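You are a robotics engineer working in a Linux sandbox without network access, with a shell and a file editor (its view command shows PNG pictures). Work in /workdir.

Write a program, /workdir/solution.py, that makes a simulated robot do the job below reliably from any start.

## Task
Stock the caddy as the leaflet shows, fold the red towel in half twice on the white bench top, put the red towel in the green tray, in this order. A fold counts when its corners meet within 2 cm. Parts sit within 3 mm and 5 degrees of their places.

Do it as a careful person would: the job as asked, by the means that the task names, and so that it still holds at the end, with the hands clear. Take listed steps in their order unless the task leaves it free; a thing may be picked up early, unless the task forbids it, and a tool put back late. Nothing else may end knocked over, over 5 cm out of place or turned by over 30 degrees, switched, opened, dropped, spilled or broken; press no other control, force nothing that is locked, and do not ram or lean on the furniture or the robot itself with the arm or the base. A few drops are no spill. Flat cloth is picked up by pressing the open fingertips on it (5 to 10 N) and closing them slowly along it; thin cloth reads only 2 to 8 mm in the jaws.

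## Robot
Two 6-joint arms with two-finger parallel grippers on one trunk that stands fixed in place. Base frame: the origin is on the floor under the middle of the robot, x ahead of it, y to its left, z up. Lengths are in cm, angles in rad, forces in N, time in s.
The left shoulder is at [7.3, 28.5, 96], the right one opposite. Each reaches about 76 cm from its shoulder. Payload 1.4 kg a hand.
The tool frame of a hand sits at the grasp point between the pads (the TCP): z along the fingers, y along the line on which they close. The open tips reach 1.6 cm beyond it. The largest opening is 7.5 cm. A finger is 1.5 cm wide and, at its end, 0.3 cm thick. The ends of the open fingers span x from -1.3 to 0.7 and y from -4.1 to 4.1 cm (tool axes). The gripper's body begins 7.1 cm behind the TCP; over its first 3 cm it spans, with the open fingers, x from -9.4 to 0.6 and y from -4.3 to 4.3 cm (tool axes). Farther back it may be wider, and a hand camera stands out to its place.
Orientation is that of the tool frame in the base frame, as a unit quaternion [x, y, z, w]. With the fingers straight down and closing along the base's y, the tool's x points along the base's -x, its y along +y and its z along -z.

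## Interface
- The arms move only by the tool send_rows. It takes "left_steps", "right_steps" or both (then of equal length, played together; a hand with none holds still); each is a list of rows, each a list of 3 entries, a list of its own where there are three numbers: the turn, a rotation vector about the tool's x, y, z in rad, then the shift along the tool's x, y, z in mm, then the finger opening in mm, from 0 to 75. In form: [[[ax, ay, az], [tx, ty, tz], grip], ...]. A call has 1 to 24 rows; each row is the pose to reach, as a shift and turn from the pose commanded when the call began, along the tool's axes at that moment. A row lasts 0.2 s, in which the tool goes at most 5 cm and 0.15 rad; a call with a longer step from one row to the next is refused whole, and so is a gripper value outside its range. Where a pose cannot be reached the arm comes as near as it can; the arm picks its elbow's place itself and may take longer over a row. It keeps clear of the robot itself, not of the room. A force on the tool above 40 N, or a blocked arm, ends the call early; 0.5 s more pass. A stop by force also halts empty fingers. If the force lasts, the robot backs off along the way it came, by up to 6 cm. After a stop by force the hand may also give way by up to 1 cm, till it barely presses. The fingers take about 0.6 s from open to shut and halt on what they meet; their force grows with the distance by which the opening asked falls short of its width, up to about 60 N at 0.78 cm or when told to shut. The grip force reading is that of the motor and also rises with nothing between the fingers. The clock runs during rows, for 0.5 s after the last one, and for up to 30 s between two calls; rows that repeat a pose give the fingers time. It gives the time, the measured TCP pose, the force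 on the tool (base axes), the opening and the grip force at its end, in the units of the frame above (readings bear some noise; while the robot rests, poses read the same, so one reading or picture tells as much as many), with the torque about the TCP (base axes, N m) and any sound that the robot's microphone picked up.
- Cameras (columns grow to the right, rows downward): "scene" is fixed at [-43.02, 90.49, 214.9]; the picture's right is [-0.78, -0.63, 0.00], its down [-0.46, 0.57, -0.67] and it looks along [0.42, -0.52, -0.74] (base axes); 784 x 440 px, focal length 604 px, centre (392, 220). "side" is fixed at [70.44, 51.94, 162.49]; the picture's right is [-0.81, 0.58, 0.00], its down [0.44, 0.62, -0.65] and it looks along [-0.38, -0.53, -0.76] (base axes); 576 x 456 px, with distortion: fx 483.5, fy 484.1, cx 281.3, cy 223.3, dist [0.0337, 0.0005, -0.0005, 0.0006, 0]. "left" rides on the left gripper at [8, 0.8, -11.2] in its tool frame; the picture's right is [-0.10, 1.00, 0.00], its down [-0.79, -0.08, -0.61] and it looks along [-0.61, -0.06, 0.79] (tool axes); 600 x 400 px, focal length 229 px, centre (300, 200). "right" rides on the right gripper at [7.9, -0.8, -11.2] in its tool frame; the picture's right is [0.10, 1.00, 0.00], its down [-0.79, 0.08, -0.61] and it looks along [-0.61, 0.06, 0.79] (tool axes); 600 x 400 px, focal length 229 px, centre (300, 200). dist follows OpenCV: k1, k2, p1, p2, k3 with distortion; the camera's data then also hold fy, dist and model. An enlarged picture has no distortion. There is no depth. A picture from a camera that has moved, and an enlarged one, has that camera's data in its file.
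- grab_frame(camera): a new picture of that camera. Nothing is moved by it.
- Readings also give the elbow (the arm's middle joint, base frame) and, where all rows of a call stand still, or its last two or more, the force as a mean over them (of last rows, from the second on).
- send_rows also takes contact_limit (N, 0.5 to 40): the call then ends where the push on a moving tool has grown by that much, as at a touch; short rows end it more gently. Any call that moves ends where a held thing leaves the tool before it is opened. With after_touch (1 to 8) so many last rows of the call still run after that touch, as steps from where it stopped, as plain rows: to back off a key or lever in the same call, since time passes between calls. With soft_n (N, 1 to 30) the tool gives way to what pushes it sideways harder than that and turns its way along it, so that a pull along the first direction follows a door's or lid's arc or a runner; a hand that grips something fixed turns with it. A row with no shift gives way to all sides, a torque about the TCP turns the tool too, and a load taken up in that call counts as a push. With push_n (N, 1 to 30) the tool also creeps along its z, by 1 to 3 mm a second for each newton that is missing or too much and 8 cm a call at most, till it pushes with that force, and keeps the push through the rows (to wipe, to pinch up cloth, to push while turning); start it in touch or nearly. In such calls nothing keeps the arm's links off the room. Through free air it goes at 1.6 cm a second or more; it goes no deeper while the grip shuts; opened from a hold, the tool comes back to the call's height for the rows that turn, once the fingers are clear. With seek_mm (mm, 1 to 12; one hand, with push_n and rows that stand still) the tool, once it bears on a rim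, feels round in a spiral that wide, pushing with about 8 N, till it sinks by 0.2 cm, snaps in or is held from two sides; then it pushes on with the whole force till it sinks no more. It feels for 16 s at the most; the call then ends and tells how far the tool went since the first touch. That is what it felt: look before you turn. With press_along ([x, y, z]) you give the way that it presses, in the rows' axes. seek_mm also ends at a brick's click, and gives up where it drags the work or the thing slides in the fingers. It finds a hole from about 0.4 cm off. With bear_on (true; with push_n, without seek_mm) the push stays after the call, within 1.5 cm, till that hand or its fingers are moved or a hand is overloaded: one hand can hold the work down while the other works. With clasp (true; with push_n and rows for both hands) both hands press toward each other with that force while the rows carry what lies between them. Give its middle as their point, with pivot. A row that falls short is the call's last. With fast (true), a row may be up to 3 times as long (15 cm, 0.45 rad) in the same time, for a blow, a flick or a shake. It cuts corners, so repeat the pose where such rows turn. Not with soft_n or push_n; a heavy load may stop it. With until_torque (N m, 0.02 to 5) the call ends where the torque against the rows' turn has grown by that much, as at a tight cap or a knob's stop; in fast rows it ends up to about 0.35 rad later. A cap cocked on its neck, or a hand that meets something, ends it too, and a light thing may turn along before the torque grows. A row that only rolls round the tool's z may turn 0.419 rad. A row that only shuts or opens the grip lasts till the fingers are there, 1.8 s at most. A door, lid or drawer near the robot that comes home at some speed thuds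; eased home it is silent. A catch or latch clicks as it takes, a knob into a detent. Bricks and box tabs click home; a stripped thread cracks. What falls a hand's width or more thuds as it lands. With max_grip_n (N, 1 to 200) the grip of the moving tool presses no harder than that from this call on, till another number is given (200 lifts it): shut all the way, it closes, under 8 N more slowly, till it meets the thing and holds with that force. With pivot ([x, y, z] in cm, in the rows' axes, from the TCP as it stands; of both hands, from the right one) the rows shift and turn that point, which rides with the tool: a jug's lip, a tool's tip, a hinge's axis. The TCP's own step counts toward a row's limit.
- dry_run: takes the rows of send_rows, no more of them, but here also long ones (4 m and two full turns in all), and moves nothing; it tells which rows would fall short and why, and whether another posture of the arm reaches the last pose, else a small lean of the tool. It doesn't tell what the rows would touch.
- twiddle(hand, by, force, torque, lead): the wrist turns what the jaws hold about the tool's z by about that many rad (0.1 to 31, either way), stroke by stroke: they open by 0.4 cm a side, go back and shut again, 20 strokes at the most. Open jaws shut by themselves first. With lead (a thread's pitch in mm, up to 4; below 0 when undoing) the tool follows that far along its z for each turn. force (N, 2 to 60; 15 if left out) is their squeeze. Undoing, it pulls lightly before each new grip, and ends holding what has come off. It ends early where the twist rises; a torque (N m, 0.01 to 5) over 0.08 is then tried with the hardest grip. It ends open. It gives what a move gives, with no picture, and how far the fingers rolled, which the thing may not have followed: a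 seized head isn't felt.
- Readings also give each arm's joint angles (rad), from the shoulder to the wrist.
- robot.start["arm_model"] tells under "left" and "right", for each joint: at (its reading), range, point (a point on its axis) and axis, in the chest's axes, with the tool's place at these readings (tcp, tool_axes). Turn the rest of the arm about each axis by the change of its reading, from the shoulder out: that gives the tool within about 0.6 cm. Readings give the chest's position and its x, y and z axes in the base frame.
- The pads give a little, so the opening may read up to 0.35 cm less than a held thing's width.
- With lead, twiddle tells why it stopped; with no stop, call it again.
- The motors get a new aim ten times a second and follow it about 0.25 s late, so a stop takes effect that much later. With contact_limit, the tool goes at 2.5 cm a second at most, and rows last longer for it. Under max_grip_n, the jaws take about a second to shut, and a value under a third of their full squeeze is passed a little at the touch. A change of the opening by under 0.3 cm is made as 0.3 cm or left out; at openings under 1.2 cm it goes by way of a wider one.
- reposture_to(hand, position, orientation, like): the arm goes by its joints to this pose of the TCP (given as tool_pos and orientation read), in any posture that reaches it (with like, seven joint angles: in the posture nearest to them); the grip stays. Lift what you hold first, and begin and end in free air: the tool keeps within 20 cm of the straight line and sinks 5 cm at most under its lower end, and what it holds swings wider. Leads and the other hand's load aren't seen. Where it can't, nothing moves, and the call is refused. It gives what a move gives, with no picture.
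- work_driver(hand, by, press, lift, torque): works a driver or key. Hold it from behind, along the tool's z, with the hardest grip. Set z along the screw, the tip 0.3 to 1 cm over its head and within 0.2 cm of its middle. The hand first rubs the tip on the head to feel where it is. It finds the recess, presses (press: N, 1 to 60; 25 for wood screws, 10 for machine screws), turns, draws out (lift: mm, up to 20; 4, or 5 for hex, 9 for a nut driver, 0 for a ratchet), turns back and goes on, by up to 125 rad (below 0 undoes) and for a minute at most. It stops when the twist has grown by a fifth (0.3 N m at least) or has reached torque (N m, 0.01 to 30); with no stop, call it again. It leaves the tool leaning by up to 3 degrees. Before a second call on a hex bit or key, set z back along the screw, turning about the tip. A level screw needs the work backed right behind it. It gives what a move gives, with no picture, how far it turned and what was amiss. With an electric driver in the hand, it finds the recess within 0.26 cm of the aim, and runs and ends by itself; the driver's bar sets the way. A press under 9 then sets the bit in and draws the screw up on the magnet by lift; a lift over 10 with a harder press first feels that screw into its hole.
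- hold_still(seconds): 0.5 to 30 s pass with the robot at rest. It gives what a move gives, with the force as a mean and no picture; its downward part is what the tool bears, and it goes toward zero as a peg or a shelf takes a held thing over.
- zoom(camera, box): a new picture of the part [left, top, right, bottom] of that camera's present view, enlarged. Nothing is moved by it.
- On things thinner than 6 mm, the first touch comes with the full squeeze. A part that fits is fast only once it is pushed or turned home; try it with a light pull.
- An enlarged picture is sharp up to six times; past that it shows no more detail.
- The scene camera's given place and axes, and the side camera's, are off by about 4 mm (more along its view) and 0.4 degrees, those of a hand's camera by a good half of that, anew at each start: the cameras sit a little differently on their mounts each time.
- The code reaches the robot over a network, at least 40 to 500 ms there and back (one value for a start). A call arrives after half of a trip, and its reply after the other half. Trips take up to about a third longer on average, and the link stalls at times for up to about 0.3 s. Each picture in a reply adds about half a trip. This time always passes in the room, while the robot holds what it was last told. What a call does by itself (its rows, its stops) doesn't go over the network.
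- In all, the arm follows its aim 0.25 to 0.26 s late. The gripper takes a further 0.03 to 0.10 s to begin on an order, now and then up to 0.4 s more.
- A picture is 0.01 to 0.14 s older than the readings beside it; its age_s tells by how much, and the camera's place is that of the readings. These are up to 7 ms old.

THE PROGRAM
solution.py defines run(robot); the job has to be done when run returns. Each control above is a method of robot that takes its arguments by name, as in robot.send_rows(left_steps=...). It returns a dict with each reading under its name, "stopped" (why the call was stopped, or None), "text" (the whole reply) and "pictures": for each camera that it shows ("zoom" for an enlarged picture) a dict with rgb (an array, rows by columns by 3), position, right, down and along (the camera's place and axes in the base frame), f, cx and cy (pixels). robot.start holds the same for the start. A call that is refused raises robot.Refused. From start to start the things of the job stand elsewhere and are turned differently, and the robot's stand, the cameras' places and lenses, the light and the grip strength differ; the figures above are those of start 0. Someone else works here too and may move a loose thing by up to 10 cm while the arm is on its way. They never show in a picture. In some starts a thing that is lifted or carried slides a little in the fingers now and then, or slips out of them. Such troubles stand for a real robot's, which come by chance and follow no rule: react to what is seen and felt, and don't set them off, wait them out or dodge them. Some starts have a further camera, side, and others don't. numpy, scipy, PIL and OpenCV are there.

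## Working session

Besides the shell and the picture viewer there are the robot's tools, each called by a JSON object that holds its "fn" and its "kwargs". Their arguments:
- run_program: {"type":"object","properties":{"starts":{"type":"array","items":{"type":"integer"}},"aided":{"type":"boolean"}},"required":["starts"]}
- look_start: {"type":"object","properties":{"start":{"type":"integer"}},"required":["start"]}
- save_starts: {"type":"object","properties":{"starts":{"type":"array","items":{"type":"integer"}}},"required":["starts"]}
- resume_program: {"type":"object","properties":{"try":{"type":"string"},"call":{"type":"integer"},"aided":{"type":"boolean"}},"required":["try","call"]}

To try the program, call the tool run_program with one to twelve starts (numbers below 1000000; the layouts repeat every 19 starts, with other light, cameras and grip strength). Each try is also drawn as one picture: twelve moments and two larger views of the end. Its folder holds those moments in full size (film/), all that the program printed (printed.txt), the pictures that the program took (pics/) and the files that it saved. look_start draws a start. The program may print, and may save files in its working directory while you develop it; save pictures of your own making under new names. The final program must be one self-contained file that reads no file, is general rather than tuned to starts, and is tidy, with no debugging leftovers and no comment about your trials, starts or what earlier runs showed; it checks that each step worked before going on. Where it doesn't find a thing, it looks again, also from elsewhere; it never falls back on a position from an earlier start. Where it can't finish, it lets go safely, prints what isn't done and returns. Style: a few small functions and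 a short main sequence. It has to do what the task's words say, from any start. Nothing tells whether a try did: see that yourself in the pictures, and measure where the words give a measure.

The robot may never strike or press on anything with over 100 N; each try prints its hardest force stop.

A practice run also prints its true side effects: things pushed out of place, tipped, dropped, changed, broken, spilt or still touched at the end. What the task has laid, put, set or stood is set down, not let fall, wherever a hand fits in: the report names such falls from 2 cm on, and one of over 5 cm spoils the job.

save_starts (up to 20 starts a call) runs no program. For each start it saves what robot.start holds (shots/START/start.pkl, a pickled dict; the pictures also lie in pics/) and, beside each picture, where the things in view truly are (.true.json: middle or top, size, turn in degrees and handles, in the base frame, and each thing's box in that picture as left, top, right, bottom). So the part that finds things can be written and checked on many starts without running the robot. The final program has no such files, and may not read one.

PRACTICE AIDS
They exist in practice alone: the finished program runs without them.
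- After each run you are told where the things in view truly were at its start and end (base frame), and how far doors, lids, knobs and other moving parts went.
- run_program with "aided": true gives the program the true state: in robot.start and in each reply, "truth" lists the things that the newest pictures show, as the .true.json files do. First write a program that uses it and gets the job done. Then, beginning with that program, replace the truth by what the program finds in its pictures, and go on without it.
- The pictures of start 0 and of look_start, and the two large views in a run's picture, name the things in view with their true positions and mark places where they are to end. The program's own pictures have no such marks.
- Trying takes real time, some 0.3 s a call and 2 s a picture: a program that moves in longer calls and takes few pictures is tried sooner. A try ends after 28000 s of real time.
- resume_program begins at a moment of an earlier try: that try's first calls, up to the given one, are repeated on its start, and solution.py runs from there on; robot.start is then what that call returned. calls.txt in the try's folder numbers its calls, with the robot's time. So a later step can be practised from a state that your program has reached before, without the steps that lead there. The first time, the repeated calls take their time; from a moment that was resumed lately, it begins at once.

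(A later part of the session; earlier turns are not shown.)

```bash
cd /workdir/runs; grep -h "STOP" 016_start*/log.txt | grep "40 N" | cut -c1-400 | head; sed -n 380,397p 016_start100/calls.txt | cut -c1-260; ls 016_start100; cat ../dev/xlog.py | head -70
```

```text
[385 572 p68] STOP stopped in row 3 (left hand): the force on the tool passed its limit at 40 N (the readings are from after the 
[420 630 p73] STOP stopped in row 3 (left hand): the force on the tool passed its limit at 40 N (the readings are from after the 
[405 588 p94] STOP stopped in row 5 (left hand): the force on the tool passed its limit at 40 N (the readings are from after the 
[863 1644 p91] STOP stopped in row 3 (left hand): the force on the tool passed its limit at 40 N (the readings are from after the 
[924 1850 p95] STOP stopped in row 2 (left hand): the force on the tool passed its limit at 40 N (the readings are from after the 
[345 565 p67] STOP stopped in row 6 (left hand): the force on the tool passed its limit at 40 N (the readings are from after the 
[562 1204 p84] STOP stopped in row 3 (right hand): the force on the tool passed its limit at 40 N (the readings are from after the
380 524.0 s send_rows
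381 525.2 s send_rows
382 529.0 s send_rows
383 529.9 s send_rows
384 534.1 s send_rows
385 539.6 s send_rows
386 544.4 s send_rows
387 555.3 s send_rows
388 556.7 s send_rows
389 559.0 s send_rows
390 562.0 s send_rows
391 562.1 s grab_frame
392 563.8 s send_rows
393 563.9 s zoom
394 565.5 s send_rows
395 567.3 s send_rows
396 567.5 s zoom
calls.txt
film
film.png
log.txt
pics
printed.txt
solution.py
views.pkl


# ---- development only
import pickle, time, os, traceback
np.set_printoptions(precision=2, suppress=True, linewidth=200)
_Rig = Rig
class Rig(_Rig):
    def __init__(s, robot):
        _Rig.__init__(s, robot); s.n = 0; s.tag = ''; s.t0 = time.time(); s.truth = robot.start.get('truth', []); s.extra = {}
    def view(s, camera, picture):
        v = _Rig.view(s, camera, picture)
        p = dict(picture); p['rgb'] = None
        with open('views.pkl', 'ab') as f:
            pickle.dump(dict(n=s.n, tag=s.tag, cam=camera, pic=p, png=cv2.imencode('.png', picture['rgb'])[1], T=v.T, white=v.white, errors=s.errors.copy(), doubt=s.doubt.copy(), mounts=s.mounts,
                             now={k: x for k, x in s.now.items() if k not in ('pictures', 'arm_model')}, truth=s.now.get('truth'), extra=dict(s.extra), at={h: s.at(h) for h in SIDE}), f)
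        s.n += 1
        return v
    def send(s, paths, openings=None, **o):
        r = _Rig.send(s, paths, openings, **o)
        if r: s.say('STOP', r[:110])
        for l in s.now['text'].split('\n'):
            if 'out of reach' in l or 'sound' in l or 'heard' in l: s.say('NOTE', l[:5], l[-110:], s.tag)
        if getattr(s,'trace',None): s.traced.append(s.trace())
        return r
    def say(s, *a):
        with open('log.txt','a') as f: print(f"[{s.now['t']:.0f} {time.time()-s.t0:.0f} p{s.n}]", *a, file=f)
```

```bash
cd /workdir/runs; for s in 95 110; do echo "== $s"; sed -n '/STOCKED/,$p' 016_start$s/log.txt | cut -c1-200 | head -42; done
```

```text
== 95
[307 480 p58] STOCKED
[313 490 p61] TRAY [-0.53  0.67] [22.2  29.52] 0.0 True
[316 495 p63] EDGE 20.4 19.9
[317 499 p65] SEE area 442 [23.72 28.2 ] yaw 2.6 [49.7  -4.22] True flat False [20.4, 25.5] far [5.6  2.03] [-0.19 -3.07]
[317 499 p65] > spread
[321 503 p66]   prepinch w 7.5 3.81 35.3 2.8 74.3 | 50.1 1.8 74.3 | 60.8 -5.6 77.5 | 35.8 -15.9 74.3 0.35 79.5 tips [ 37.2 -14.8  80.1]
[321 503 p66]   aim [4] (3, array([1.11, 1.09]))
[334 538 p66]   pinched w 7.5 0.31 35.3 2.8 74.3 | 50.1 1.8 74.3 | 61.1 -7.1 77.3 | 35.5 -16.3 76.1 0.35 79.5 tips [ 36.9 -15.1  76.1]
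[336 543 p66]   carried w 7.5 0.31 35.3 2.7 74.3 | 50.1 1.7 74.3 | 61.4 -12.3 74.3 | 36.5 -24.2 81.0 0.38 81.0 tips [ 37.9 -23.2  81. ]
[341 554 p67]   prepinch w 3.81 0.31 35.3 2.7 74.3 | 50.1 1.7 74.3 | 61.4 -12.3 74.3 | 36.5 -24.2 81.1 0.38 81.1 tips [36.4  2.7 80.3] [ 37.8 -23.3  80.9]
[341 554 p67]   aim [32] (0, array([ 1.07, -0.11]))
[345 565 p67] STOP stopped in row 6 (left hand): the force on the tool passed its limit at 40 N (the readings are from after the 
[349 577 p67]   pinched w 0.33 0.31 35.8 2.8 77.4 | 50.1 1.7 74.3 | 61.4 -12.3 74.3 | 36.5 -24.2 81.0 0.38 81.0 tips [36.5  2.5 76.4] [ 37.9 -23.2  80.9]
[353 588 p67]   carried w 0.33 0.31 34.6 13.2 106.4 | 32.3 17.1 78.9 | 36.9 -22.1 75.0 | 33.7 -20.7 104.7 0.19 106.4 tips [ 35.1  13.2 105.2] [ 35.1 -19.7 104.7]
[362 612 p67] FAIL spread the held thing has slipped out
[371 628 p69] SEE area 814 [21.   42.98] yaw -88.8 [50.4  -2.71] True flat False [17.4, 20.8] far [-0.09  0.29] [0.1 0.7]
[371 628 p69] > spread
[375 633 p70]   prepinch w 7.5 3.81 51.3 16.7 75.0 | 58.4 18.5 74.7 | 61.0 -23.2 74.3 | 47.2 -24.5 75.2 0.69 75.9 tips [ 41.3 -22.5  79.9]
[375 633 p70]   aim [4] (3, array([-5.88,  1.92]))
[384 662 p70]   pinched w 7.5 0.44 50.4 15.9 74.9 | 58.0 18.1 74.7 | 60.2 -23.6 74.3 | 45.4 -25.2 74.7 0.66 77.7 tips [ 41.4 -22.8  76. ]
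[385 667 p70]   carried w 7.5 0.44 50.5 14.9 75.0 | 58.2 16.8 74.7 | 59.0 -25.0 74.3 | 44.6 -24.7 78.4 0.64 82.7 tips [ 41.3 -22.6  81. ]
[390 682 p71]   prepinch w 3.81 0.44 50.5 14.9 75.0 | 58.2 16.8 74.7 | 59.0 -25.0 74.3 | 44.7 -24.7 78.4 0.64 82.8 tips [41.7 16.2 80.6] [ 41.4 -22.6  81. ]
[390 682 p71]   aim [32] (0, array([-9.33,  0.42]))
[394 698 p71] STOP stopped in row 2 (left hand): the held thing left the tool; the commanded pose is now the measured one
[398 715 p71]   pinched w 0.33 0.44 50.4 14.2 77.6 | 58.3 16.6 74.7 | 58.8 -25.0 74.3 | 44.6 -24.4 78.1 0.62 82.8 tips [41.4 15.4 76.4] [ 41.5 -22.5  81. ]
[402 729 p71]   carried w 0.33 0.42 43.7 12.3 103.3 | 33.6 17.5 87.6 | 33.1 -23.4 83.9 | 38.0 -23.1 101.9 0.25 106.8 tips [ 34.9  14.6 105.2] [ 34.9 -21.4 104.8]
[412 778 p71]   carried w 0.33 0.42 34.1 15.6 76.8 | 42.5 17.5 74.8 | 44.0 -24.3 74.3 | 29.0 -22.3 74.8 0.64 77.6 tips [24.6 15.3 75.5] [ 24.9 -21.8  75.8]
[427 815 p71] <spread w 3.01 3.01 34.4 16.0 75.0 | 42.4 17.5 74.7 | 44.1 -24.2 74.3 | 29.2 -22.3 74.8 0.65 77.0 tips [22.8 15.2 96.3] [ 22.8 -22.   96.5]
[428 819 p73] SEE area 789 [21.12 42.84] yaw 88.5 [34.48 -3.21] True flat False [17.5, 20.6] far [-0.09  0.51] [0.04 0.44]
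[428 819 p73] > spread
[433 825 p74]   prepinch w 7.5 3.78 34.4 16.0 75.0 | 42.4 17.5 74.7 | 44.1 -24.2 74.3 | 29.2 -22.3 74.8 0.65 77.0 tips [ 44.1 -22.2  80.2]
[433 825 p74]   aim [4] (2, array([-0.36,  1.17]))
[444 862 p74]   pinched w 7.5 0.29 35.1 15.6 74.9 | 43.4 16.3 74.7 | 43.4 -24.3 75.2 | 31.7 -23.0 74.9 0.63 77.2 tips [ 43.6 -23.4  76. ]
[446 868 p74]   carried w 7.5 0.29 35.5 14.9 75.0 | 43.7 15.6 74.7 | 43.3 -24.1 79.9 | 33.6 -23.5 74.9 0.61 81.6 tips [ 43.6 -23.1  80.8]
[451 892 p75]   prepinch w 3.81 0.29 35.5 14.9 75.0 | 43.7 15.6 74.7 | 43.3 -24.1 79.9 | 33.6 -23.5 75.0 0.61 81.6 tips [42.3 16.8 80.3] [ 43.6 -23.1  80.8]
[451 892 p75]   aim [32] (1, array([-0.97, -0.52]))
[474 976 p75]   pinched w 0.44 0.29 36.9 14.4 74.9 | 42.4 14.5 77.4 | 43.4 -24.0 80.0 | 33.8 -23.6 75.0 0.59 81.7 tips [42.4 14.7 76.4] [ 43.7 -23.1  80.9]
[478 988 p75]   carried w 0.44 0.29 33.0 16.9 77.9 | 34.8 13.9 105.8 | 34.4 -22.2 103.8 | 32.5 -23.3 78.5 0.18 106.0 tips [ 34.9  14.4 104.9] [ 34.8 -21.6 104.9]
[488 1020 p75]   carried w 0.42 0.26 50.7 18.4 74.3 | 24.6 14.9 76.5 | 23.7 -22.6 74.7 | 51.4 -23.3 74.7 0.91 76.8 tips [24.4 15.4 75.6] [ 24.5 -22.   75.5]
[502 1056 p75] <spread w 3.01 3.04 50.8 18.4 74.3 | 21.3 16.1 74.4 | 22.7 -23.7 75.1 | 51.5 -23.3 74.7 0.97 75.5 tips [22.7 15.7 96.4] [ 22.5 -22.   96.4]
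[506 1065 p79] SEE area 1180 [30.26 41.91] yaw -88.9 [37.3  -2.36] True flat True [28.3, 29.0] far [29.05  2.66] [29.    0.81]
[506 1065 p79] > fold_open
== 110
[522 766 p63] STOCKED
[527 774 p65] TRAY [-0.81  0.36] [22.2  29.88] 0.0 True
[531 781 p67] EDGE 28.8 29.7
[534 785 p69] SEE area 459 [23.88 26.96] yaw -9.9 [55.79 -0.56] True flat False [19.5, 27.7] far [4.84 1.94] [ 0.96 -0.44]
[534 785 p69] > spread
[540 793 p70]   prepinch w 7.51 3.71 44.2 9.6 74.3 | 58.4 5.2 74.5 | 67.3 -4.7 76.5 | 40.6 -9.1 74.3 0.36 79.6 tips [41.9 -8.  80.1]
[540 793 p70]   aim [4] (3, array([1.23, 0.76]))
[555 834 p70]   pinched w 7.51 0.4 44.2 9.6 74.3 | 58.4 5.2 74.5 | 66.6 -6.5 77.0 | 39.9 -9.2 76.0 0.36 79.6 tips [41.4 -8.3 75.8]
[557 842 p70]   carried w 7.51 0.38 44.2 9.6 74.3 | 58.3 5.2 74.5 | 66.2 -10.8 74.3 | 39.5 -17.7 81.3 0.38 81.4 tips [ 41.2 -17.1  81.1]
[562 862 p71]   prepinch w 3.8 0.38 44.2 9.6 74.3 | 58.3 5.2 74.5 | 66.2 -10.8 74.3 | 39.5 -17.7 81.3 0.38 81.4 tips [45.3  8.8 80.7] [ 41.2 -17.1  81.1]
[562 862 p71]   aim [32] (0, array([ 0.63, -0.59]))
[572 894 p71]   pinched w 0.45 0.38 44.6 10.0 77.5 | 58.3 5.2 74.5 | 66.2 -10.8 74.3 | 39.5 -17.8 81.3 0.38 81.5 tips [44.9  9.3 76.2] [ 41.2 -17.2  81.1]
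[576 912 p71]   carried w 0.43 0.29 41.0 14.0 106.7 | 36.2 13.6 81.0 | 43.6 -21.3 75.3 | 39.6 -20.7 104.8 0.19 106.7 tips [ 41.3  13.3 105.2] [ 41.2 -19.6 104.9]
[585 945 p71] STOP stopped in row 18 (right hand): the held thing left the tool; the commanded pose is now the measured one
[585 945 p71] FAIL spread the held thing has slipped out
[614 1004 p75] SEE area 387 [16.63 33.57] yaw 74.7 [64.34  6.61] True flat False [7.7, 11.9] far [2.93 0.65] [-0.21  0.57]
[614 1004 p75] > spread
[623 1015 p76]   prepinch w 7.51 3.78 63.8 17.8 76.0 | 65.1 22.1 78.6 | 67.0 -11.9 74.3 | 57.7 -7.3 76.0 0.33 80.0 tips [63.9 -9.  80.6]
[623 1015 p76]   aim [36] (2, array([-3.17,  2.85]))
[633 1043 p76] FAIL spread the fingers hold no cloth
[649 1068 p78] SEE area 391 [16.83 33.81] yaw 79.3 [64.73  6.63] True flat False [7.0, 12.6] far [2.76 0.63] [0.02 0.67]
[649 1068 p78] > spread
[657 1077 p79]   prepinch w 7.51 3.78 63.8 17.7 76.0 | 65.1 22.1 78.6 | 69.0 -11.9 74.3 | 58.8 -8.0 75.8 0.33 80.0 tips [63.8 -8.9 80.1]
[657 1077 p79]   aim [36] (3, array([ 5.25, -1.04]))
[672 1111 p79] FAIL spread the fingers hold no cloth
[688 1137 p81] SEE area 394 [16.84 33.91] yaw 81.3 [64.89  6.48] True flat False [6.8, 13.0] far [2.79 0.66] [-0.14  0.59]
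[688 1137 p81] > spread
[696 1144 p82]   prepinch w 7.51 3.85 63.8 17.7 76.0 | 65.1 22.1 78.6 | 69.9 -11.8 74.3 | 58.4 -7.8 75.7 0.34 79.9 tips [64.1 -8.8 80.3]
[696 1144 p82]   aim [36] (3, array([ 5.68, -1.1 ]))
[715 1195 p82]   pinched w 7.51 0.34 63.7 17.7 76.1 | 65.1 22.1 78.6 | 71.2 -11.7 74.3 | 59.1 -8.4 75.9 0.34 79.9 tips [64.3 -8.5 75.9]
[716 1200 p82]   carried w 7.51 0.34 63.8 17.2 76.0 | 65.1 22.1 78.6 | 71.0 -12.5 74.6 | 59.0 -8.2 74.4 0.35 81.7 tips [64.1 -8.7 81.4]
[724 1232 p83]   prepinch w 3.8 0.34 63.9 17.2 76.0 | 65.1 22.1 78.6 | 71.0 -12.5 74.6 | 59.0 -8.2 74.4 0.35 81.8 tips [63.7 20.4 80.7] [64.1 -8.7 81.4]
[724 1232 p83]   aim [32] (1, array([ 2.63, -1.02]))
[739 1283 p83]   pinched w 0.23 0.34 63.8 17.2 76.0 | 65.4 22.7 78.6 | 70.9 -12.5 74.5 | 59.0 -8.2 74.4 0.34 81.8 tips [67.6 20.9 75.9] [64.2 -8.8 81.5]
[744 1302 p83]   carried w 0.23 0.36 37.1 13.9 77.4 | 35.9 15.0 106.1 | 49.9 -19.5 100.2 | 42.7 -24.7 90.1 0.28 106.7 tips [ 41.4  13.2 105. ] [ 41.3 -19.6 105. ]
[760 1358 p83]   carried w 0.23 0.23 58.3 14.0 75.4 | 31.2 13.7 75.0 | 42.5 -16.6 74.9 | 48.0 -26.1 74.9 0.72 77.4 tips [32.7 15.8 75.8] [ 33.  -22.3  75.7]
[765 1372 p83] <spread w 2.99 2.99 58.3 14.0 75.4 | 30.9 13.1 74.3 | 42.4 -16.4 74.8 | 48.0 -26.1 74.9 0.75 77.4 tips [30.4 16.3 96.1] [ 30.7 -22.6  96.2]
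[767 1377 p85] SEE area 914 [29.32 41.49] yaw 76.2 [39.47 -2.44] True flat False [29.3, 16.8] far [27.67  0.91] [ 5.81 -9.32]
[767 1377 p85] > spread
[774 1384 p86]   prepinch w 7.45 3.74 58.3 14.0 75.4 | 30.9 13.1 74.3 | 42.4 -16.4 74.8 | 48.0 -26.1 74.9 0.75 77.4 tips [ 32.4 -20.4  80.3]
[774 1384 p86]   aim [4] (2, array([-9.47, -3.77]))
[788 1430 p86]   pinched w 7.45 0.59 58.3 13.8 75.4 | 30.9 13.1 74.3 | 42.0 -17.0 76.1 | 46.2 -26.2 74.9 0.75 78.0 tips [ 32.9 -20.4  76.1]
```

```bash
cd /workdir/runs; awk '$2>378 && $2<396' 016_start100/calls.txt; echo; awk '$2>416 && $2<431' 016_start104/calls.txt; cat 016_start100/printed.txt | head; head -3 016_start100/calls.txt; grep -h "40 N" 01[0-5]_start*/log.txt | cut -c1-80 | wc -l;  grep -l "40 N" 01[0-5]_start*/log.txt
```

```text
291 380.0 s send_rows
292 381.7 s send_rows
293 381.8 s grab_frame
294 383.4 s send_rows
295 384.7 s send_rows
296 392.2 s send_rows
297 393.0 s send_rows
298 394.5 s send_rows

323 417.6 s send_rows
324 417.7 s grab_frame
325 419.2 s send_rows
326 420.5 s send_rows
327 428.1 s send_rows
328 428.9 s send_rows
329 430.3 s send_rows
1 0.1 s zoom
2 3.3 s send_rows
3 3.5 s zoom
18
011_start7/log.txt
012_start19/log.txt
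012_start21/log.txt
012_start27/log.txt
012_start31/log.txt
013_start38/log.txt
013_start40/log.txt
013_start45/log.txt
013_start53/log.txt
014_start65/log.txt
014_start71/log.txt
014_start72/log.txt
```

```bash
cd /workdir/runs; for r in 012 013 014 015 016; do echo $r $(ls -d ${r}_start* | wc -l) spreads $(cat ${r}_start*/log.txt | grep -c "> spread") slips $(cat ${r}_start*/log.txt | grep -c "FAIL spread the held"); done; grep -B4 "FAIL spread the held" 01[56]_start*/log.txt | cut -c1-210
```

```text
012 12 spreads 0 slips 0
013 12 spreads 0 slips 0
014 12 spreads 110 slips 0
015 12 spreads 63 slips 1
016 12 spreads 35 slips 4
015_start67/log.txt-[463 728 p77]   aim (0, array([ 0.26, -2.08])) (3, array([1.13, 1.39]))
015_start67/log.txt-[471 756 p77]   pinched w 0.44 0.36 29.3 19.8 77.0 | 49.9 22.0 75.0 | 57.4 -17.2 74.3 | 29.3 -18.7 75.4 0.85 78.1 tips [29.3 18.4 76.3] [ 29.9 -17.2  76.3]
015_start67/log.txt-[475 775 p77]   carried w 0.44 0.36 36.4 18.1 105.4 | 36.9 19.7 85.6 | 38.3 -14.8 76.9 | 36.3 -17.3 104.3 0.22 107.1 tips [ 36.8  17.  105.1] [ 37.3 -16.2 105.3]
015_start67/log.txt-[482 820 p77] STOP stopped in row 19 (right hand): the held thing left the tool; the commanded pose is now the measured one
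015_start67/log.txt:[482 820 p77] FAIL spread the held thing has slipped out
--
016_start105/log.txt-[471 710 p69]   prepinch w 3.8 0.44 32.0 8.1 74.3 | 46.1 11.2 74.4 | 61.5 1.7 74.3 | 42.0 -16.3 82.0 0.41 82.0 tips [33.2  8.5 80.6] [ 42.6 -15.7  81. ]
016_start105/log.txt-[471 710 p69]   aim [22] (0, array([0.79, 0.38]))
016_start105/log.txt-[486 760 p69]   pinched w 0.4 0.44 31.9 8.1 77.4 | 46.1 11.1 74.3 | 61.5 1.7 74.3 | 42.1 -16.3 82.1 0.41 82.1 tips [32.7  8.2 76.3] [ 42.7 -15.7  81. ]
016_start105/log.txt-[490 775 p69]   carried w 0.4 0.4 35.6 18.1 106.7 | 33.5 21.4 79.1 | 35.9 -18.5 78.2 | 35.5 -15.9 106.0 0.23 106.7 tips [ 36.4  17.8 105.4] [ 36.4 -15.4 105.1]
016_start105/log.txt:[499 806 p69] FAIL spread the held thing has slipped out
--
016_start110/log.txt-[562 862 p71]   aim [32] (0, array([ 0.63, -0.59]))
016_start110/log.txt-[572 894 p71]   pinched w 0.45 0.38 44.6 10.0 77.5 | 58.3 5.2 74.5 | 66.2 -10.8 74.3 | 39.5 -17.8 81.3 0.38 81.5 tips [44.9  9.3 76.2] [ 41.2 -17.2  81.1]
016_start110/log.txt-[576 912 p71]   carried w 0.43 0.29 41.0 14.0 106.7 | 36.2 13.6 81.0 | 43.6 -21.3 75.3 | 39.6 -20.7 104.8 0.19 106.7 tips [ 41.3  13.3 105.2] [ 41.2 -19.6 104.9]
016_start110/log.txt-[585 945 p71] STOP stopped in row 18 (right hand): the held thing left the tool; the commanded pose is now the measured one
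016_start110/log.txt:[585 945 p71] FAIL spread the held thing has slipped out
--
016_start113/log.txt-[325 503 p69]   prepinch w 3.8 0.4 21.8 9.1 74.3 | 36.6 13.7 74.3 | 50.7 4.2 74.3 | 30.8 -15.6 81.3 0.38 81.3 tips [23.4 10.4 80.2] [ 32.1 -14.3  81. ]
016_start113/log.txt-[325 503 p69]   aim [14] (0, array([2.56, 1.37]))
016_start113/log.txt-[332 523 p69]   pinched w 0.4 0.4 22.5 10.5 77.8 | 36.6 13.5 74.3 | 50.7 4.2 74.3 | 30.8 -15.6 81.3 0.38 81.3 tips [24.2 10.6 76.4] [ 32.1 -14.3  81. ]
016_start113/log.txt-[337 536 p69]   carried w 0.4 0.38 32.7 23.8 105.7 | 32.0 19.5 80.9 | 37.1 -9.6 76.5 | 33.3 -11.0 105.3 0.18 107.9 tips [ 34.9  22.7 105.3] [ 34.8 -10.1 104.9]
016_start113/log.txt:[346 565 p69] FAIL spread the held thing has slipped out
--
016_start95/log.txt-[341 554 p67]   aim [32] (0, array([ 1.07, -0.11]))
016_start95/log.txt-[345 565 p67] STOP stopped in row 6 (left hand): the force on the tool passed its limit at 40 N (the readings are from after the 
016_start95/log.txt-[349 577 p67]   pinched w 0.33 0.31 35.8 2.8 77.4 | 50.1 1.7 74.3 | 61.4 -12.3 74.3 | 36.5 -24.2 81.0 0.38 81.0 tips [36.5  2.5 76.4] [ 37.9 -23.2  80.9]
016_start95/log.txt-[353 588 p67]   carried w 0.33 0.31 34.6 13.2 106.4 | 32.3 17.1 78.9 | 36.9 -22.1 75.0 | 33.7 -20.7 104.7 0.19 106.4 tips [ 35.1  13.2 105.2] [ 35.1 -19.7 104.7]
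016_start95/log.txt:[362 612 p67] FAIL spread the held thing has slipped out
```

```bash
cd /workdir/runs; for s in 97 105 111; do echo "== $s"; sed -n '/^.\{0,20\}F1 /,$p' 016_start$s/log.txt | grep -v "SEE\|TRAY\|NOTE\|post\|F2b\|drag" | cut -c1-190 | head -20; done; ls ../dev; grep -h "^def \|^#" ../dev/e[3-8].py | head -70
```

```text
== 97
[657 1047 p89] F1 14.5 [-1.3  0.1  0.8] [0.6 0.6 0.4]
[660 1053 p91] > fold_strip
[670 1063 p92]   pretuck w 7.48 4.51 52.2 35.3 74.5 | 50.9 35.4 75.3 | 51.6 -5.7 74.6 | 50.9 -6.3 74.3 0.51 76.1 tips [48.2  3.1 74.6]
[672 1070 p92]   tucked w 7.48 2.44 52.3 35.0 74.5 | 51.0 35.1 75.3 | 52.1 -4.2 74.6 | 51.5 -5.3 74.3 0.5 76.3 tips [48.3  3.4 74.6]
[674 1074 p92]   lifted w 7.48 2.41 52.3 35.0 74.5 | 51.0 35.1 75.3 | 52.0 -4.9 74.6 | 51.3 -5.9 74.3 0.5 76.1 tips [48.   3.  77.3]
[674 1074 p92]   nip [46.16 -6.08] [0.04 1.  ] rel [-5.79 -1.15]
[681 1089 p92]   nipped w 7.48 0.78 52.5 34.6 74.5 | 51.2 34.7 75.3 | 52.1 -3.1 76.8 | 49.6 -4.5 74.3 0.48 77.6 tips [47.  -1.5 74.5]
[686 1105 p92]   carried w 7.48 0.76 55.7 12.5 74.5 | 54.4 12.6 75.3 | 51.3 -11.8 99.2 | 49.8 -13.1 95.7 0.32 100.0 tips [ 46.9 -11.   96.2]
[691 1120 p93]   carried w 7.48 0.76 55.6 12.6 74.5 | 54.4 12.7 75.3 | 52.1 5.9 82.0 | 51.6 4.7 78.3 0.25 82.6 tips [49.   7.6 77.7]
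[691 1120 p93]   target [-5.36  0.12] [ 0.02 -1.  ]
[692 1124 p93]   carried w 7.48 0.76 56.0 13.6 74.5 | 54.8 13.7 75.3 | 52.6 6.9 81.0 | 52.1 5.9 77.3 0.25 81.7 tips [49.5  8.9 76.9]
[698 1135 p93] <fold_strip w 7.48 3.25 56.0 13.6 74.4 | 54.8 13.7 75.0 | 54.6 15.4 75.8 | 54.2 14.5 76.2 0.26 78.3 tips [49.3 15.7 97.3]
[698 1135 p93] F2 2.3 {'tuck': 2.0} (1.1 -0.7 0.4) (-0.1 -0.6 1.0) (-0.3 1.1 1.8) (-0.7 0.2 2.2) dT [-1.   1.3]
[711 1152 p97] > lay_in_tray
[724 1167 p100]   nip [49.33 14.6 ] [ 0.08 -1.  ] rel [-5.26 -0.76]
[732 1201 p100]   nipped w 1.01 7.48 55.8 11.8 74.8 | 54.6 11.2 76.4 | 54.8 10.7 77.2 | 54.3 11.1 80.3 0.23 80.3 tips [50.3  8.5 75. ]
[738 1224 p100]   carried w 0.98 7.48 54.7 0.5 100.0 | 53.2 -0.2 101.3 | 53.2 -0.8 102.1 | 51.6 -0.3 104.8 0.11 104.8 tips [50.3 -2.7 98.9]
[743 1248 p100]   carried w 0.98 7.48 64.4 56.0 97.5 | 64.5 54.5 99.0 | 64.8 54.8 100.0 | 63.1 54.4 102.7 0.12 102.7 tips [66.3 51.  98. ]
[748 1271 p100]   carried w 0.98 7.48 46.5 56.1 74.7 | 46.8 55.0 76.4 | 47.4 55.5 77.5 | 46.2 55.8 80.3 0.23 80.3 tips [48.1 51.1 76. ]
[761 1302 p101] <lay_in_tray w 7.5 7.48 45.2 57.0 74.7 | 44.9 55.8 75.3 | 43.5 55.8 75.3 | 44.4 55.9 76.4 0.26 78.1 tips
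== 105
[684 1373 p85] F1 14.5 [-1.4 -0.1 -0.1] [-0.9 -0.  -0.4]
[687 1379 p87] > fold_strip
[694 1390 p88]   pretuck w 7.48 4.48 46.1 24.6 74.4 | 44.7 24.5 74.3 | 43.6 -17.0 74.3 | 44.5 -17.0 74.7 0.51 77.2 tips [42.2 -7.5 74.5]
[698 1401 p88]   tucked w 7.48 1.44 46.6 23.7 74.4 | 45.2 23.5 74.3 | 44.8 -15.0 74.3 | 45.7 -14.8 74.7 0.48 77.2 tips [42.3 -7.2 74.6]
[699 1407 p88]   lifted w 7.48 1.48 46.8 23.5 74.4 | 45.4 23.3 74.3 | 45.0 -14.6 74.3 | 45.8 -14.3 74.7 0.48 79.0 tips [41.7 -7.5 77.2]
[699 1407 p88]   nip [ 39.52 -16.51] [0.11 0.99] rel [-5.44 -1.87]
[706 1427 p88]   nipped w 7.48 0.72 46.8 23.5 74.4 | 45.4 23.4 74.3 | 45.4 -13.7 74.8 | 45.7 -14.0 76.0 0.46 77.2 tips [ 41.1 -11.6  74.5]
[711 1445 p88]   carried w 7.48 0.64 46.8 2.5 74.4 | 45.5 2.4 74.3 | 44.8 -23.2 96.7 | 45.3 -23.3 97.9 0.32 98.4 tips [ 40.8 -21.8  96.3]
[717 1472 p89]   carried w 7.48 0.64 46.8 2.5 74.4 | 45.5 2.4 74.3 | 44.0 -3.5 79.1 | 44.3 -3.2 80.3 0.26 80.3 tips [40.1 -1.8 77.6]
[717 1472 p89]   target [-5.41  0.79] [ 0.02 -1.  ]
[718 1479 p89]   carried w 7.48 0.64 46.9 2.7 74.4 | 45.6 2.6 74.3 | 44.2 -2.5 77.8 | 44.5 -2.2 79.1 0.25 79.8 tips [40.2 -0.9 76.4]
[725 1493 p89] <fold_strip w 7.48 3.2 47.0 2.7 74.4 | 45.6 2.6 74.3 | 44.7 1.9 76.2 | 45.0 3.3 76.0 0.26 79.0 tips [40.4  5.6 96.8]
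[725 1493 p89] F2 2.4 {'tuck': 3.0} (1.4 0.1 0.4) (0.0 -0.0 0.3) (-0.9 -0.7 2.2) (-0.6 0.7 2.0) dT [-1.45 -0.05]
[742 1515 p93] > lay_in_tray
[753 1530 p97]   nip [41.02  3.65] [ 0. -1.] rel [-3.72  1.79]
[762 1562 p97]   nipped w 1.2 7.52 46.1 -1.7 76.3 | 44.8 -1.2 74.8 | 44.3 -1.8 79.7 | 44.9 -1.7 76.7 0.23 79.7 tips [41.1 -2.1 74.6]
[768 1586 p97]   carried w 1.16 7.52 44.6 -12.4 101.7 | 43.8 -12.1 99.8 | 41.8 -12.1 104.4 | 43.3 -12.4 101.7 0.1 104.4 tips [ 40.9 -13.1  99.3]
[774 1617 p97]   carried w 1.08 7.52 56.4 44.6 99.7 | 55.7 42.2 96.7 | 56.0 43.0 103.3 | 56.4 43.3 100.4 0.1 103.3 tips [56.7 42.  98.3]
[779 1634 p97]   carried w 1.04 7.52 37.7 44.6 76.9 | 37.0 41.9 74.7 | 36.7 43.2 80.6 | 37.6 43.3 77.8 0.24 80.6 tips [37.6 41.5 76.2]
[788 1654 p98] <lay_in_tray w 7.52 7.52 33.4 44.5 75.0 | 34.0 43.0 74.7 | 34.3 42.9 76.5 | 32.8 42.3 75.6 0.27 77.8 tips
== 111
[503 986 p82] F1 14.0 [-0.7  0.5 -0.1] [ 2.   0.7 -0.8]
[506 991 p84] > fold_strip
[513 1000 p85]   pretuck w 7.48 4.46 44.1 30.0 74.8 | 43.4 30.5 74.7 | 45.5 -10.9 74.3 | 43.5 -11.6 75.1 0.51 75.8 tips [42.  -2.4 74.8]
[514 1006 p85]   tucked w 7.48 2.52 44.5 29.1 74.8 | 43.8 29.7 74.7 | 45.8 -9.7 74.3 | 44.0 -10.0 75.3 0.49 75.8 tips [42.  -2.2 74.8]
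[516 1010 p85]   lifted w 7.48 2.48 44.5 29.1 74.8 | 43.8 29.7 74.7 | 45.8 -10.7 74.3 | 43.8 -11.1 75.1 0.5 76.0 tips [41.5 -2.6 77.1]
[516 1010 p85]   nip [ 40.36 -11.48] [0. 1.] rel [-5.46 -0.8 ]
[523 1030 p85]   nipped w 7.48 0.84 44.5 29.1 74.8 | 43.8 29.7 74.7 | 45.5 -9.2 74.8 | 44.0 -8.3 75.3 0.48 77.1 tips [41.  -7.  74.7]
[528 1049 p85]   carried w 7.48 0.76 46.2 8.4 74.8 | 45.5 9.0 74.7 | 45.5 -17.6 96.0 | 43.7 -17.0 96.6 0.33 98.0 tips [ 40.8 -16.2  95.9]
[533 1071 p86]   carried w 7.48 0.74 46.2 8.4 74.8 | 45.5 9.0 74.7 | 44.2 1.7 79.1 | 42.3 2.7 79.4 0.26 80.6 tips [39.7  3.9 77.9]
[533 1071 p86]   target [-5.79 -0.08] [ 0.02 -1.  ]
[534 1077 p86]   carried w 7.48 0.76 46.2 8.5 74.8 | 45.5 9.0 74.7 | 44.4 2.7 77.9 | 42.5 3.7 78.2 0.26 79.4 tips [39.8  5.  76.6]
[540 1089 p86] <fold_strip w 7.48 3.16 46.2 8.4 74.8 | 45.5 9.0 74.7 | 45.0 7.8 76.3 | 42.4 10.4 76.4 0.27 77.7 tips [40.1 11.7 96.5]
[540 1089 p86] F2 4.3 {'tuck': 2.0} (1.4 -0.5 0.8) (0.7 0.1 0.7) (0.2 -1.1 2.3) (-2.4 1.5 2.4) dT [-2.15  0.41]
[551 1102 p90] > lay_in_tray
[560 1114 p94]   nip [40.99  9.67] [ 0.04 -1.  ] rel [-4.03  1.85]
[569 1141 p94]   nipped w 0.9 7.48 45.4 5.4 75.4 | 43.9 6.1 74.8 | 45.1 4.6 78.6 | 42.8 4.4 76.3 0.23 78.9 tips [41.5  3.4 74.9]
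[574 1159 p94] FAIL lay_in_tray the fingers do not hold all layers
[574 1159 p94] Traceback (most recent call last):
  File "solution.py", line 1788, in run
    rig.extra=dict(off=rig.off);rig.tag='site';site=Site(rig);rig.tag='start';rig.say('DONE',lay_in_tray(rig,site,fold_towel(rig,site)))
build.sh
cal.pkl
cols.py
e1.py
e10.py
e2.py
e3.py
e4.py
e5.py
e6.py
e6d.py
e7.py
e8.py
e9.py
ed.py
fit0.py
fit1.py
fr.py
hand.py
kin0.py
lib.py
mock.py
p1.py
p2.py
p3.py
p4.py
p5.py
prof.py
prof2.py
prof3.py
prof4.py
q1.py
q10.py
q11.py
q12.py
q13.py
q14.py
q15.py
q16.py
q17.py
q18.py
q2.py
q3.py
q4.py
q5.py
q6.py
q7.py
q8.py
q9.py
s1.py
s2.py
s3.py
show.py
sol_e5.py
sol_e6.py
sol_e7.py
src_013
src_014
src_015
t1.py
t2.py
t3.py
t4.py
t5.py
t6.py
t7.py
t8.py
tab.py
util.py
vw.py
wall.py
wr.py
x0.py
xlog.py
def true_of(rig,name,near):
def settle(rig,T,tries=4):
def friction(rig,T):
def x_survey(rig):
def x_stock(rig,s):
def fingertips(hand,xy,yaw,tilt,lift):
def corners(rig):
def report(rig,tag,cams=('scene','side')):
def pinch(rig,G,opening):
def let_go(rig,hands,opening=3.0):
def overview(rig,tag):
def x_towel(rig,s,var):
def run(robot):
def true_rel(rig,name):
def wrap(fn,before=None,after=None):
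def _tag(t):
def _tk(rig,name,things): rig.tag='take';rig.extra=dict(name=name,things=dict(things))
def _sb(rig,name,held,filled): rig.tag='sight';rig.extra.update(name=name,item=held,filled=list(filled))
def _sa(r,rig,name,held,filled):
def _lb(rig,name,held,aim,aside): rig.trace=lambda:foot(rig,name,held);rig.traced=[]
def _la(r,rig,name,held,aim,aside): rig.trace=None;rig.say('  lower',r,' '.join(str(v) for v in rig.traced[-5:]),len(rig.traced),'true',true_rel(rig,name))
def clear_yaw(h,xy,yaw): return yaw
def corners(rig):
def report(rig,tag,cams=('scene',)):
def overview(rig,tag):
def dry(rig,h,T):
def x_towel(rig,s,var):
def run(robot):
def corners(rig):
def report(rig,tag,cams=()):
def overview(rig,tag,m=None):
def lay_path(L,lam,drag=1.):
def x_towel(rig,s,var):
def VAR(s):
def run(robot):
def corners(rig):
def report(rig,tag,cams=()):
def overview(rig,tag,m=None,hands=SIDE):
def lay_path(L,lam,drag=1.):
def holding(hand,xy,lift,yaw,lean=0):
def spread_of(C): return max(norm((a-b)[:2]) for a in C for b in C)
def x_spread(rig,B,var):
def x_fold1(rig,B,var,C):
def x_fold2(rig,B,var,C):
def x_transfer(rig,B,var,C):
def x_towel(rig,s,var):
def VAR(s):
def run(robot):
def corners(rig):
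def report(rig,tag,cams=()):
def overview(rig,tag,m=None,hands=SIDE):
def lay_path(L,lam,drag=1.):
def spread_of(C): return max(norm((a-b)[:2]) for a in C for b in C)
def x_spread(rig,B,var,C,first):
def is_flat(rig,C): return rig.tw['lies_open']>.94 and min(norm((C[0]-C[1])[:2]),norm((C[2]-C[3])[:2]))>27.5 and norm((C[1]-C[2])[:2])>40.5
def x_fold1(rig,B,var,C):
def x_fold2(rig,B,var,C):
def x_transfer(rig,B,var,C):
def x_towel(rig,s,var):
def VAR(s):
def run(robot):
def corners(rig):
def report(rig,tag,cams=(),near=None):
def overview(rig,tag,m=None,hands=SIDE,zoom=False):
def lay_path(L,lam,drag=1.):
def spread_of(C): return max(norm((a-b)[:2]) for a in C for b in C)
def rel(C): return ' '.join('(%.1f %.1f %.1f)'%(*(c-C.mean(0))[:2],c[2]-74) for c in C)
def x_spread(rig,B,var,C,first):
def is_flat(rig,C): return min(norm((C[0]-C[1])),norm((C[2]-C[3])))>26 and norm((C[1]-C[2])[:2])>40.5 and rig.tw['lies_open']>.85
def x_fold1(rig,B,var,C):
```

```bash
cd /workdir/dev; sed -n '/^def x_towel/,/^def run/p' e2.py | cut -c1-220 | head -40; echo ......; sed -n '/^def x_towel/,/^def run/p' e4.py | cut -c1-220| head -50; ls ../runs | sed 's/_.*//' | uniq -c | tr '\n' ' '
```

```text
......
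def x_towel(rig,s,var):
    B=apply(rig.off,[*TAB[s]['B'],74]);yc=B[1]-.5;xf=max(B[0]-33.5,24);x0=max(B[0]-33,27)
    Y={'left':-45,'right':45}
    def both(x,z,w,y=None): return {h:fingertips(h,(x,(yc if y is None else y)+SIDE[h]*w/2),z,Y[h]) for h in SIDE}
    def run_(L,speed=11): return rig.move({h:[l[h] for l in L] for h in SIDE},speed)
    C=overview(rig,'start');m=np.array(apply(rig.off,rig.tw['centre']))
    for h,k in (('left',0),('right',3)):
        C=corners(rig);d=unit((m-C[k])[:2]);xy=C[k][:2]+var['in0']*d;sp={h:(xy,clear_yaw(h,xy,np.clip(heading(d),-50,50)))}
        hover(rig,sp,4.0);report(rig,'over '+h,(h,))
        if s in(18,7,16): dry(rig,h,fingertips(h,xy,0,sp[h][1]))
        ok=pinch(rig,sp,4.0);rig.say('pinch',h,ok,sp[h],tips(rig,h));report(rig,'pinched '+h,(h,))
        if h=='left': rig.move({h:[fingertips(h,(x0+2,max(xy[1]+4,C[3][1]+27)),5,-45)]},10)
    run_([both(x0+5,16,31),both(x0+8,31,33)])
    w=33
    for k in range(7):
        a=norm(tips(rig,'left')-tips(rig,'right'));run_([both(x0+8,31,a+1.4)],5);b=norm(tips(rig,'left')-tips(rig,'right'));C=corners(rig)
        rig.say('  stretch',round(a,2),round(b,2),round(norm(C[0]-C[3]),1),rig.width('left'),rig.width('right'),rig.now['left_ft_force'],rig.now['right_ft_force'])
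        if b-a<.7 or b>39: break
    w=b-.3;run_([both(x0+8,31,b-1)],5);report(rig,'hang1',('scene','side'))
    run_([both(xf+30,31,w)]);run_([both(xf+27,26,w),both(xf+15,13.5,w),both(xf+5,3.5,w),both(xf+1.3,1.2,w)]);report(rig,'laid1')
    run_([both(xf+1.3,.5,w)],5);let_go(rig,SIDE);C=overview(rig,'flat1')
    near=C[np.argsort(C[:,0])[:2]];near=near[np.argsort(-near[:,1])];G={}
    for k,h in enumerate(SIDE):
        u=unit((near[1-k]-near[k])[:2]);v=np.array([-u[1],u[0]])*SIDE[h]
        if var['p1']=='diag': iu,iv,op,yaw=1.3,1.3,4.5,heading(u+v)
        if var['p1']=='hem': iu,iv,op,yaw=1.3,1.3,4.0,heading(u);Y={'left':-90,'right':90}
        xy=near[k][:2]+iu*u+iv*v;G[h]=(xy,clear_yaw(h,xy,yaw))
    hover(rig,G,op);report(rig,'over2',SIDE);ok=pinch(rig,G,op);report(rig,'lift2',('left','right'));w=40-2*iu-.2
    run_([both(x0+6,12,w),both(x0+4,31.5,w),both(x0-3,30.5,w)]);report(rig,'hang2',('scene','side'))
    run_([both(x0+1,26.5,w),both(x0+16,12,w)]);C=report(rig,'half',('scene','side','left','right'))
    def over(d,z):
        C=corners(rig);low=C[[1,2]];low=low[np.argsort(-low[:,1])];u=unit((low[0]-low[1])[:2]);v=np.array([u[1],-u[0]])
        return {h:fingertips(h,low.mean(0)[:2]+SIDE[h]*w/2*u+v*d,z,Y[h]) for h in SIDE}
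    run_([over(11,10.5),over(7,7)],8);report(rig,'near',('left','right'))
    run_([over(3.5,4),over(iv,2)],6);report(rig,'above',('left','right'));run_([over(iv,.7)],5);report(rig,'fold1 held',('scene','left','right'))
    let_go(rig,SIDE);C=overview(rig,'fold1');rig.say('F1',norm(C[0]-C[1]).round(1),norm(C[2]-C[3]).round(1))
    L=C[np.argsort(-C[:,1])[:2]].mean(0)[:2];R=C[np.argsort(C[:,1])[:2]].mean(0)[:2];u=unit(L-R);v=np.array([u[1],-u[0]])
    al,ins,op,yaw={'F1':(7,1.6,5.5,heading(v)),'F2':(4,1.6,5.5,heading(v)),'F3':(7,1.3,7,heading(-u)),'F4':(1.6,1.6,5,heading(v-u))}[var['f2']]
    p=L+al*v-ins*u;yaw=clear_yaw('left',p,yaw);sp={'left':(p,yaw)};hover(rig,sp,op);report(rig,'over3',('left',));pinch(rig,sp,op);report(rig,'lift3',('left','scene'))
    q=R+al*v+ins*u;mid=(p+q)/2;r=norm(p-q)/2
    def arc(a):
        xy=mid+u*r*np.cos(a);T=fingertips('left',(30,20),0,yaw);tip=np.r_[xy,75.2+.8*r*np.sin(a)]
        return within_reach('left',shifted(T,tip-apply(T,(0,0,1.6))),70,tip)
    rig.move({'left':[arc(a) for a in np.radians([25,55,90,125,150])]},9);report(rig,'fold2 near',('left','scene'))
    rig.move({'left':[arc(a) for a in np.radians([168,180])]},6);report(rig,'fold2 held',('left','scene'))
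    let_go(rig,['left'],4.5);C=overview(rig,'fold2');rig.say('F2',max(norm(a-b) for a in C for b in C).round(1))
    K=C[[2,3]].mean(0)[:2]
    al,ins,op,yaw={'T3':(5,2.6,7,heading(-u)),'T4':(9,2.6,7,heading(-u)),'T5':(2.2,2.2,7,heading(v-u)),'T6':(2.5,2.4,6.5,heading(-u))}[var['t']]
    p=K+al*u+ins*v;yaw=clear_yaw('left',p,yaw);sp={'left':(p,yaw)};hover(rig,sp,op);report(rig,'over4',('left',));pinch(rig,sp,op);report(rig,'pinch4',('left',))
    tr=B[:2]+[-17,36];turn=90-heading(v)
      1 002       3 003       2 004      10 005      12 006      12 007       1 008       1 009       1 010      12 011      12 012      12 013      12 014      12 015      12 016 
```

```bash
cd /workdir/runs; for r in 005 006 007; do for d in ${r}_start*; do f=$d/log.txt; [ -f $f ] || f=$d/printed.txt; echo $d $(grep -h " F1 " $f | cut -d']' -f2- | cut -c1-120| head -2); done; done; sed -n '/^def x_fold1/,/^def x_fold2/p' ../dev/e6.py | cut -c1-200
```

```text
005_start0
005_start12
005_start13
005_start14
005_start18
005_start2
005_start3
005_start4
005_start7
005_start9
006_start0 F1 2.2 1.7
006_start1
006_start11 F1 2.5 1.4
006_start12 F1 2.0 1.5
006_start13 F1 3.0 2.9
006_start14 F1 2.5 1.6
006_start15 F1 2.3 1.3
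006_start18 F1 25.3 12.7
006_start2 F1 1.9 1.1
006_start4 F1 1.7 1.7
006_start7 F1 2.5 1.4
006_start9 F1 2.7 1.3
007_start0 F1 [-0.5 -0.1 -0.4] [-1.1 -0.3 0. ]
007_start12 F1 [-1.3 -0.1 -0.9] [-0.7 -0.1 -0.3]
007_start14 F1 [0.5 0.5 2.4] [2.2 0.6 0.8]
007_start15 F1 [2. 0.2 1.3] [-0.6 1. 1.8]
007_start18 F1 [-24.6 -6.4 0.3] [-14.1 -0.5 0. ]
007_start2 F1 [-0.8 -1.3 2.9] [-0.3 1.7 0.7]
007_start3 F1 [-0.7 0.2 -1.1] [-0.9 -0.1 -0.3]
007_start5 F1 [-0.8 -1.4 1.5] [-0.7 1.4 0.6]
007_start6 F1 [-0.4 -1.6 2. ] [0.4 0.1 1. ]
007_start7 F1 [-0.2 -0.7 1.3] [0. 0.5 0.5]
007_start8 F1 [-18.9 -1.1 -0.3] [-5.9 6.9 0. ]
007_start9 F1 [ 0. -1.2 2.4] [-0.3 0.8 0.6]
def x_fold1(rig,B,var,C):
    yc=B[1]-1;xB=max(B[0]-33,29.5)
    def both(x,z,w,lean=0): return {h:fingertips(h,(x,yc+SIDE[h]*w/2),z,-90*SIDE[h],SIDE[h]*lean) for h in SIDE}
    def run_(L,speed=11): return rig.move({h:[l[h] for l in L] for h in SIDE},speed)
    u=unit((C[0]-C[3])[:2]);v=np.array([u[1],-u[0]])
    if rig.tw['lies_open']>.975 and min(norm(C[0]-C[1]),norm(C[2]-C[3]))>28: E={'left':(C[0]+C[1])[:2]/2,'right':(C[2]+C[3])[:2]/2}
    else: E={'left':C[0,:2]+14.5*v,'right':C[3,:2]+14.5*v};rig.say('not flat')
    G={h:(E[h]-SIDE[h]*u*1.6+.4*v,heading(-SIDE[h]*u)) for h in SIDE};w=norm(E['left']-E['right'])-3.2
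    hover(rig,G,4.5);pinch(rig,G,4.5);report(rig,'lift2')
    xm=(E['left'][0]+E['right'][0])/2;run_([both(xm,8,w),both(xm,17,w)],8);report(rig,'hang2',('side',))
    run_([both(xB+1+d,z,w,l) for d,z,l in lay_path(13,30)],9);report(rig,'fold1 held')
    let_go(rig,SIDE,4.5,(-4,0))
    C=overview(rig,'fold1',(xB+7,yc));rig.say('F1',(C[0]-C[1]).round(1),(C[3]-C[2]).round(1));return C
def x_fold2(rig,B,var,C):
```

```bash
cd /workdir/runs; sed -n '/^def x_fold1/,/^def x_fold2/p' 006_start0/solution.py | cut -c1-200; for s in 0 11; do f=005_start$s/log.txt; [ -f $f ] || f=005_start$s/printed.txt; [ -f $f ] && grep -h "flat1\|lift2\|hang2\|half\|near\|above\|fold1" $f | cut -c1-200; done; f=005_start2/log.txt; [ -f $f ] || f=005_start2/printed.txt; grep -h "flat1\|lift2\|hang2\|half\|near\|above\|fold1" $f | cut -c1-200;  grep -h "fold1 \|F1" 005_start*/printed.txt | cut -c1-200 | head -30
```

```text
[108 308 p25] flat1 w 7.5 7.44 [[72.3, 30.5, 74.4], [49.0, 19.2, 77.2], [49.2, -0.7, 74.3], [71.9, 2.7, 75.0]] 0.53 78.8
[127 371 p28] lift2 w 0.24 0.31 [[71.5, 31.1, 74.3], [50.0, 18.9, 79.0], [50.6, -0.4, 74.3], [70.9, 0.8, 75.1]] 0.5 80.0
[133 398 p31] hang2 w 0.22 0.31 [[44.7, 28.0, 74.9], [36.1, 33.4, 85.4], [39.1, 5.5, 100.8], [37.4, 6.3, 83.2]] 0.15 106.4
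[138 425 p35] half w 0.22 0.31 [[46.9, 28.5, 74.7], [46.0, 31.4, 74.4], [55.8, 5.4, 82.5], [46.7, 5.6, 74.3]] 0.27 88.1
[144 452 p38] fold1 held w 0.22 0.31 [[46.6, 28.1, 74.2], [44.5, 31.1, 74.3], [50.9, 8.3, 74.9], [48.6, 6.1, 74.3]] 0.25 79.9
[155 482 p41] fold1 w 7.5 7.48 [[47.6, 30.0, 74.9], [46.4, 33.2, 74.3], [50.3, 10.5, 74.9], [48.4, 7.9, 74.3]] 0.26 80.9
[138 403 p38] fold1 held w 0.31 0.0 [[36.8, 32.0, 74.4], [39.6, 29.2, 74.5], [22.1, 14.0, 74.3], [42.7, 15.7, 75.4]] 0.31 80.4
[148 425 p41] fold1 w 7.46 7.48 [[37.3, 32.1, 74.5], [39.9, 29.1, 74.8], [22.1, 14.0, 74.3], [42.7, 15.7, 75.4]] 0.31 81.2
[120 388 p38] fold1 held w 0.34 0.38 [[31.5, 30.7, 74.3], [33.7, 27.4, 74.8], [36.1, -4.8, 75.2], [35.4, -7.4, 74.3]] 0.38 78.2
[137 440 p41] fold1 w 7.48 7.5 [[30.6, 30.5, 74.3], [32.5, 23.3, 75.9], [33.1, -2.5, 74.7], [35.4, -7.5, 74.3]] 0.42 77.8
[116 323 p39] fold1 held w 0.53 0.0 [[35.0, 31.3, 76.6], [31.8, 17.4, 74.4], [27.4, 19.2, 74.3], [30.4, 27.7, 74.3]] 0.23 81.3
[126 348 p42] fold1 w 7.47 7.45 [[34.8, 31.4, 76.3], [31.9, 17.4, 74.3], [27.4, 19.2, 74.3], [30.4, 27.7, 74.3]] 0.25 81.3
[144 452 p38] fold1 held w 0.22 0.31 [[46.6, 28.1, 74.2], [44.5, 31.1, 74.3], [50.9, 8.3, 74.9], [48.6, 6.1, 74.3]] 0.25 79.9
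[155 482 p41] fold1 w 7.5 7.48 [[47.6, 30.0, 74.9], [46.4, 33.2, 74.3], [50.3, 10.5, 74.9], [48.4, 7.9, 74.3]] 0.26 80.9
[115 353 p38] fold1 held w 0.3 0.09 [[27.9, 17.9, 74.3], [30.9, 21.4, 74.8], [23.3, 1.0, 74.5], [52.9, 2.9, 74.4]] 0.45 79.8
[124 378 p41] fold1 w 7.5 7.47 [[28.5, 18.0, 74.3], [28.7, 20.5, 75.3], [23.2, 1.2, 74.5], [52.6, 3.0, 74.4]] 0.45 79.7
```

```bash
cd /workdir/dev; cat vw.py; python3 vw.py 016_start100,016_start104,016_start96 "tag in ('zoom2','zoom3')" 4 300
```

```text
from lib import *
import sys
def views(run):
    out=[]
    with open(glob.glob(f'/workdir/runs/{run}')[0]+'/views.pkl','rb') as f:
        while True:
            try: out.append(pickle.load(f))
            except EOFError: return out
def img(e): return cv2.imdecode(e['png'],1)
def mkview(e):
    v=View(e['cam'],dict(e['pic'],rgb=img(e)),e['T'],e['white'])
    if e['cam'] in SIDE: v.hide_hand(inv(e['mounts'][e['cam']]),e['now'][e['cam']+'_width'])
    return v
def tile(i,label,H=300):
    h,w=i.shape[:2]
    if w>1.5*h: i=i[:,(w-int(1.5*h))//2:][:,:int(1.5*h)]
    i=cv2.resize(i,(int(i.shape[1]*H/h),H),interpolation=cv2.INTER_AREA).copy();cv2.putText(i,label,(5,16),0,.5,(255,255,0),1);return i
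if __name__=='__main__':
    ims=[]
    for run in sys.argv[1].split(','):
        for e in views(run):
            n,tag,cam=e['n'],e['tag'],e['cam'];name=e['extra'].get('name')
            if eval(sys.argv[2]): ims.append(tile(img(e),f"{run.split('t')[-1]}:{n} {cam} {tag}",int(sys.argv[4]) if len(sys.argv)>4 else 260))
    sheet(ims,int(sys.argv[3]) if len(sys.argv)>3 else 4,'/workdir/v/a.png');print(len(ims))
12
```

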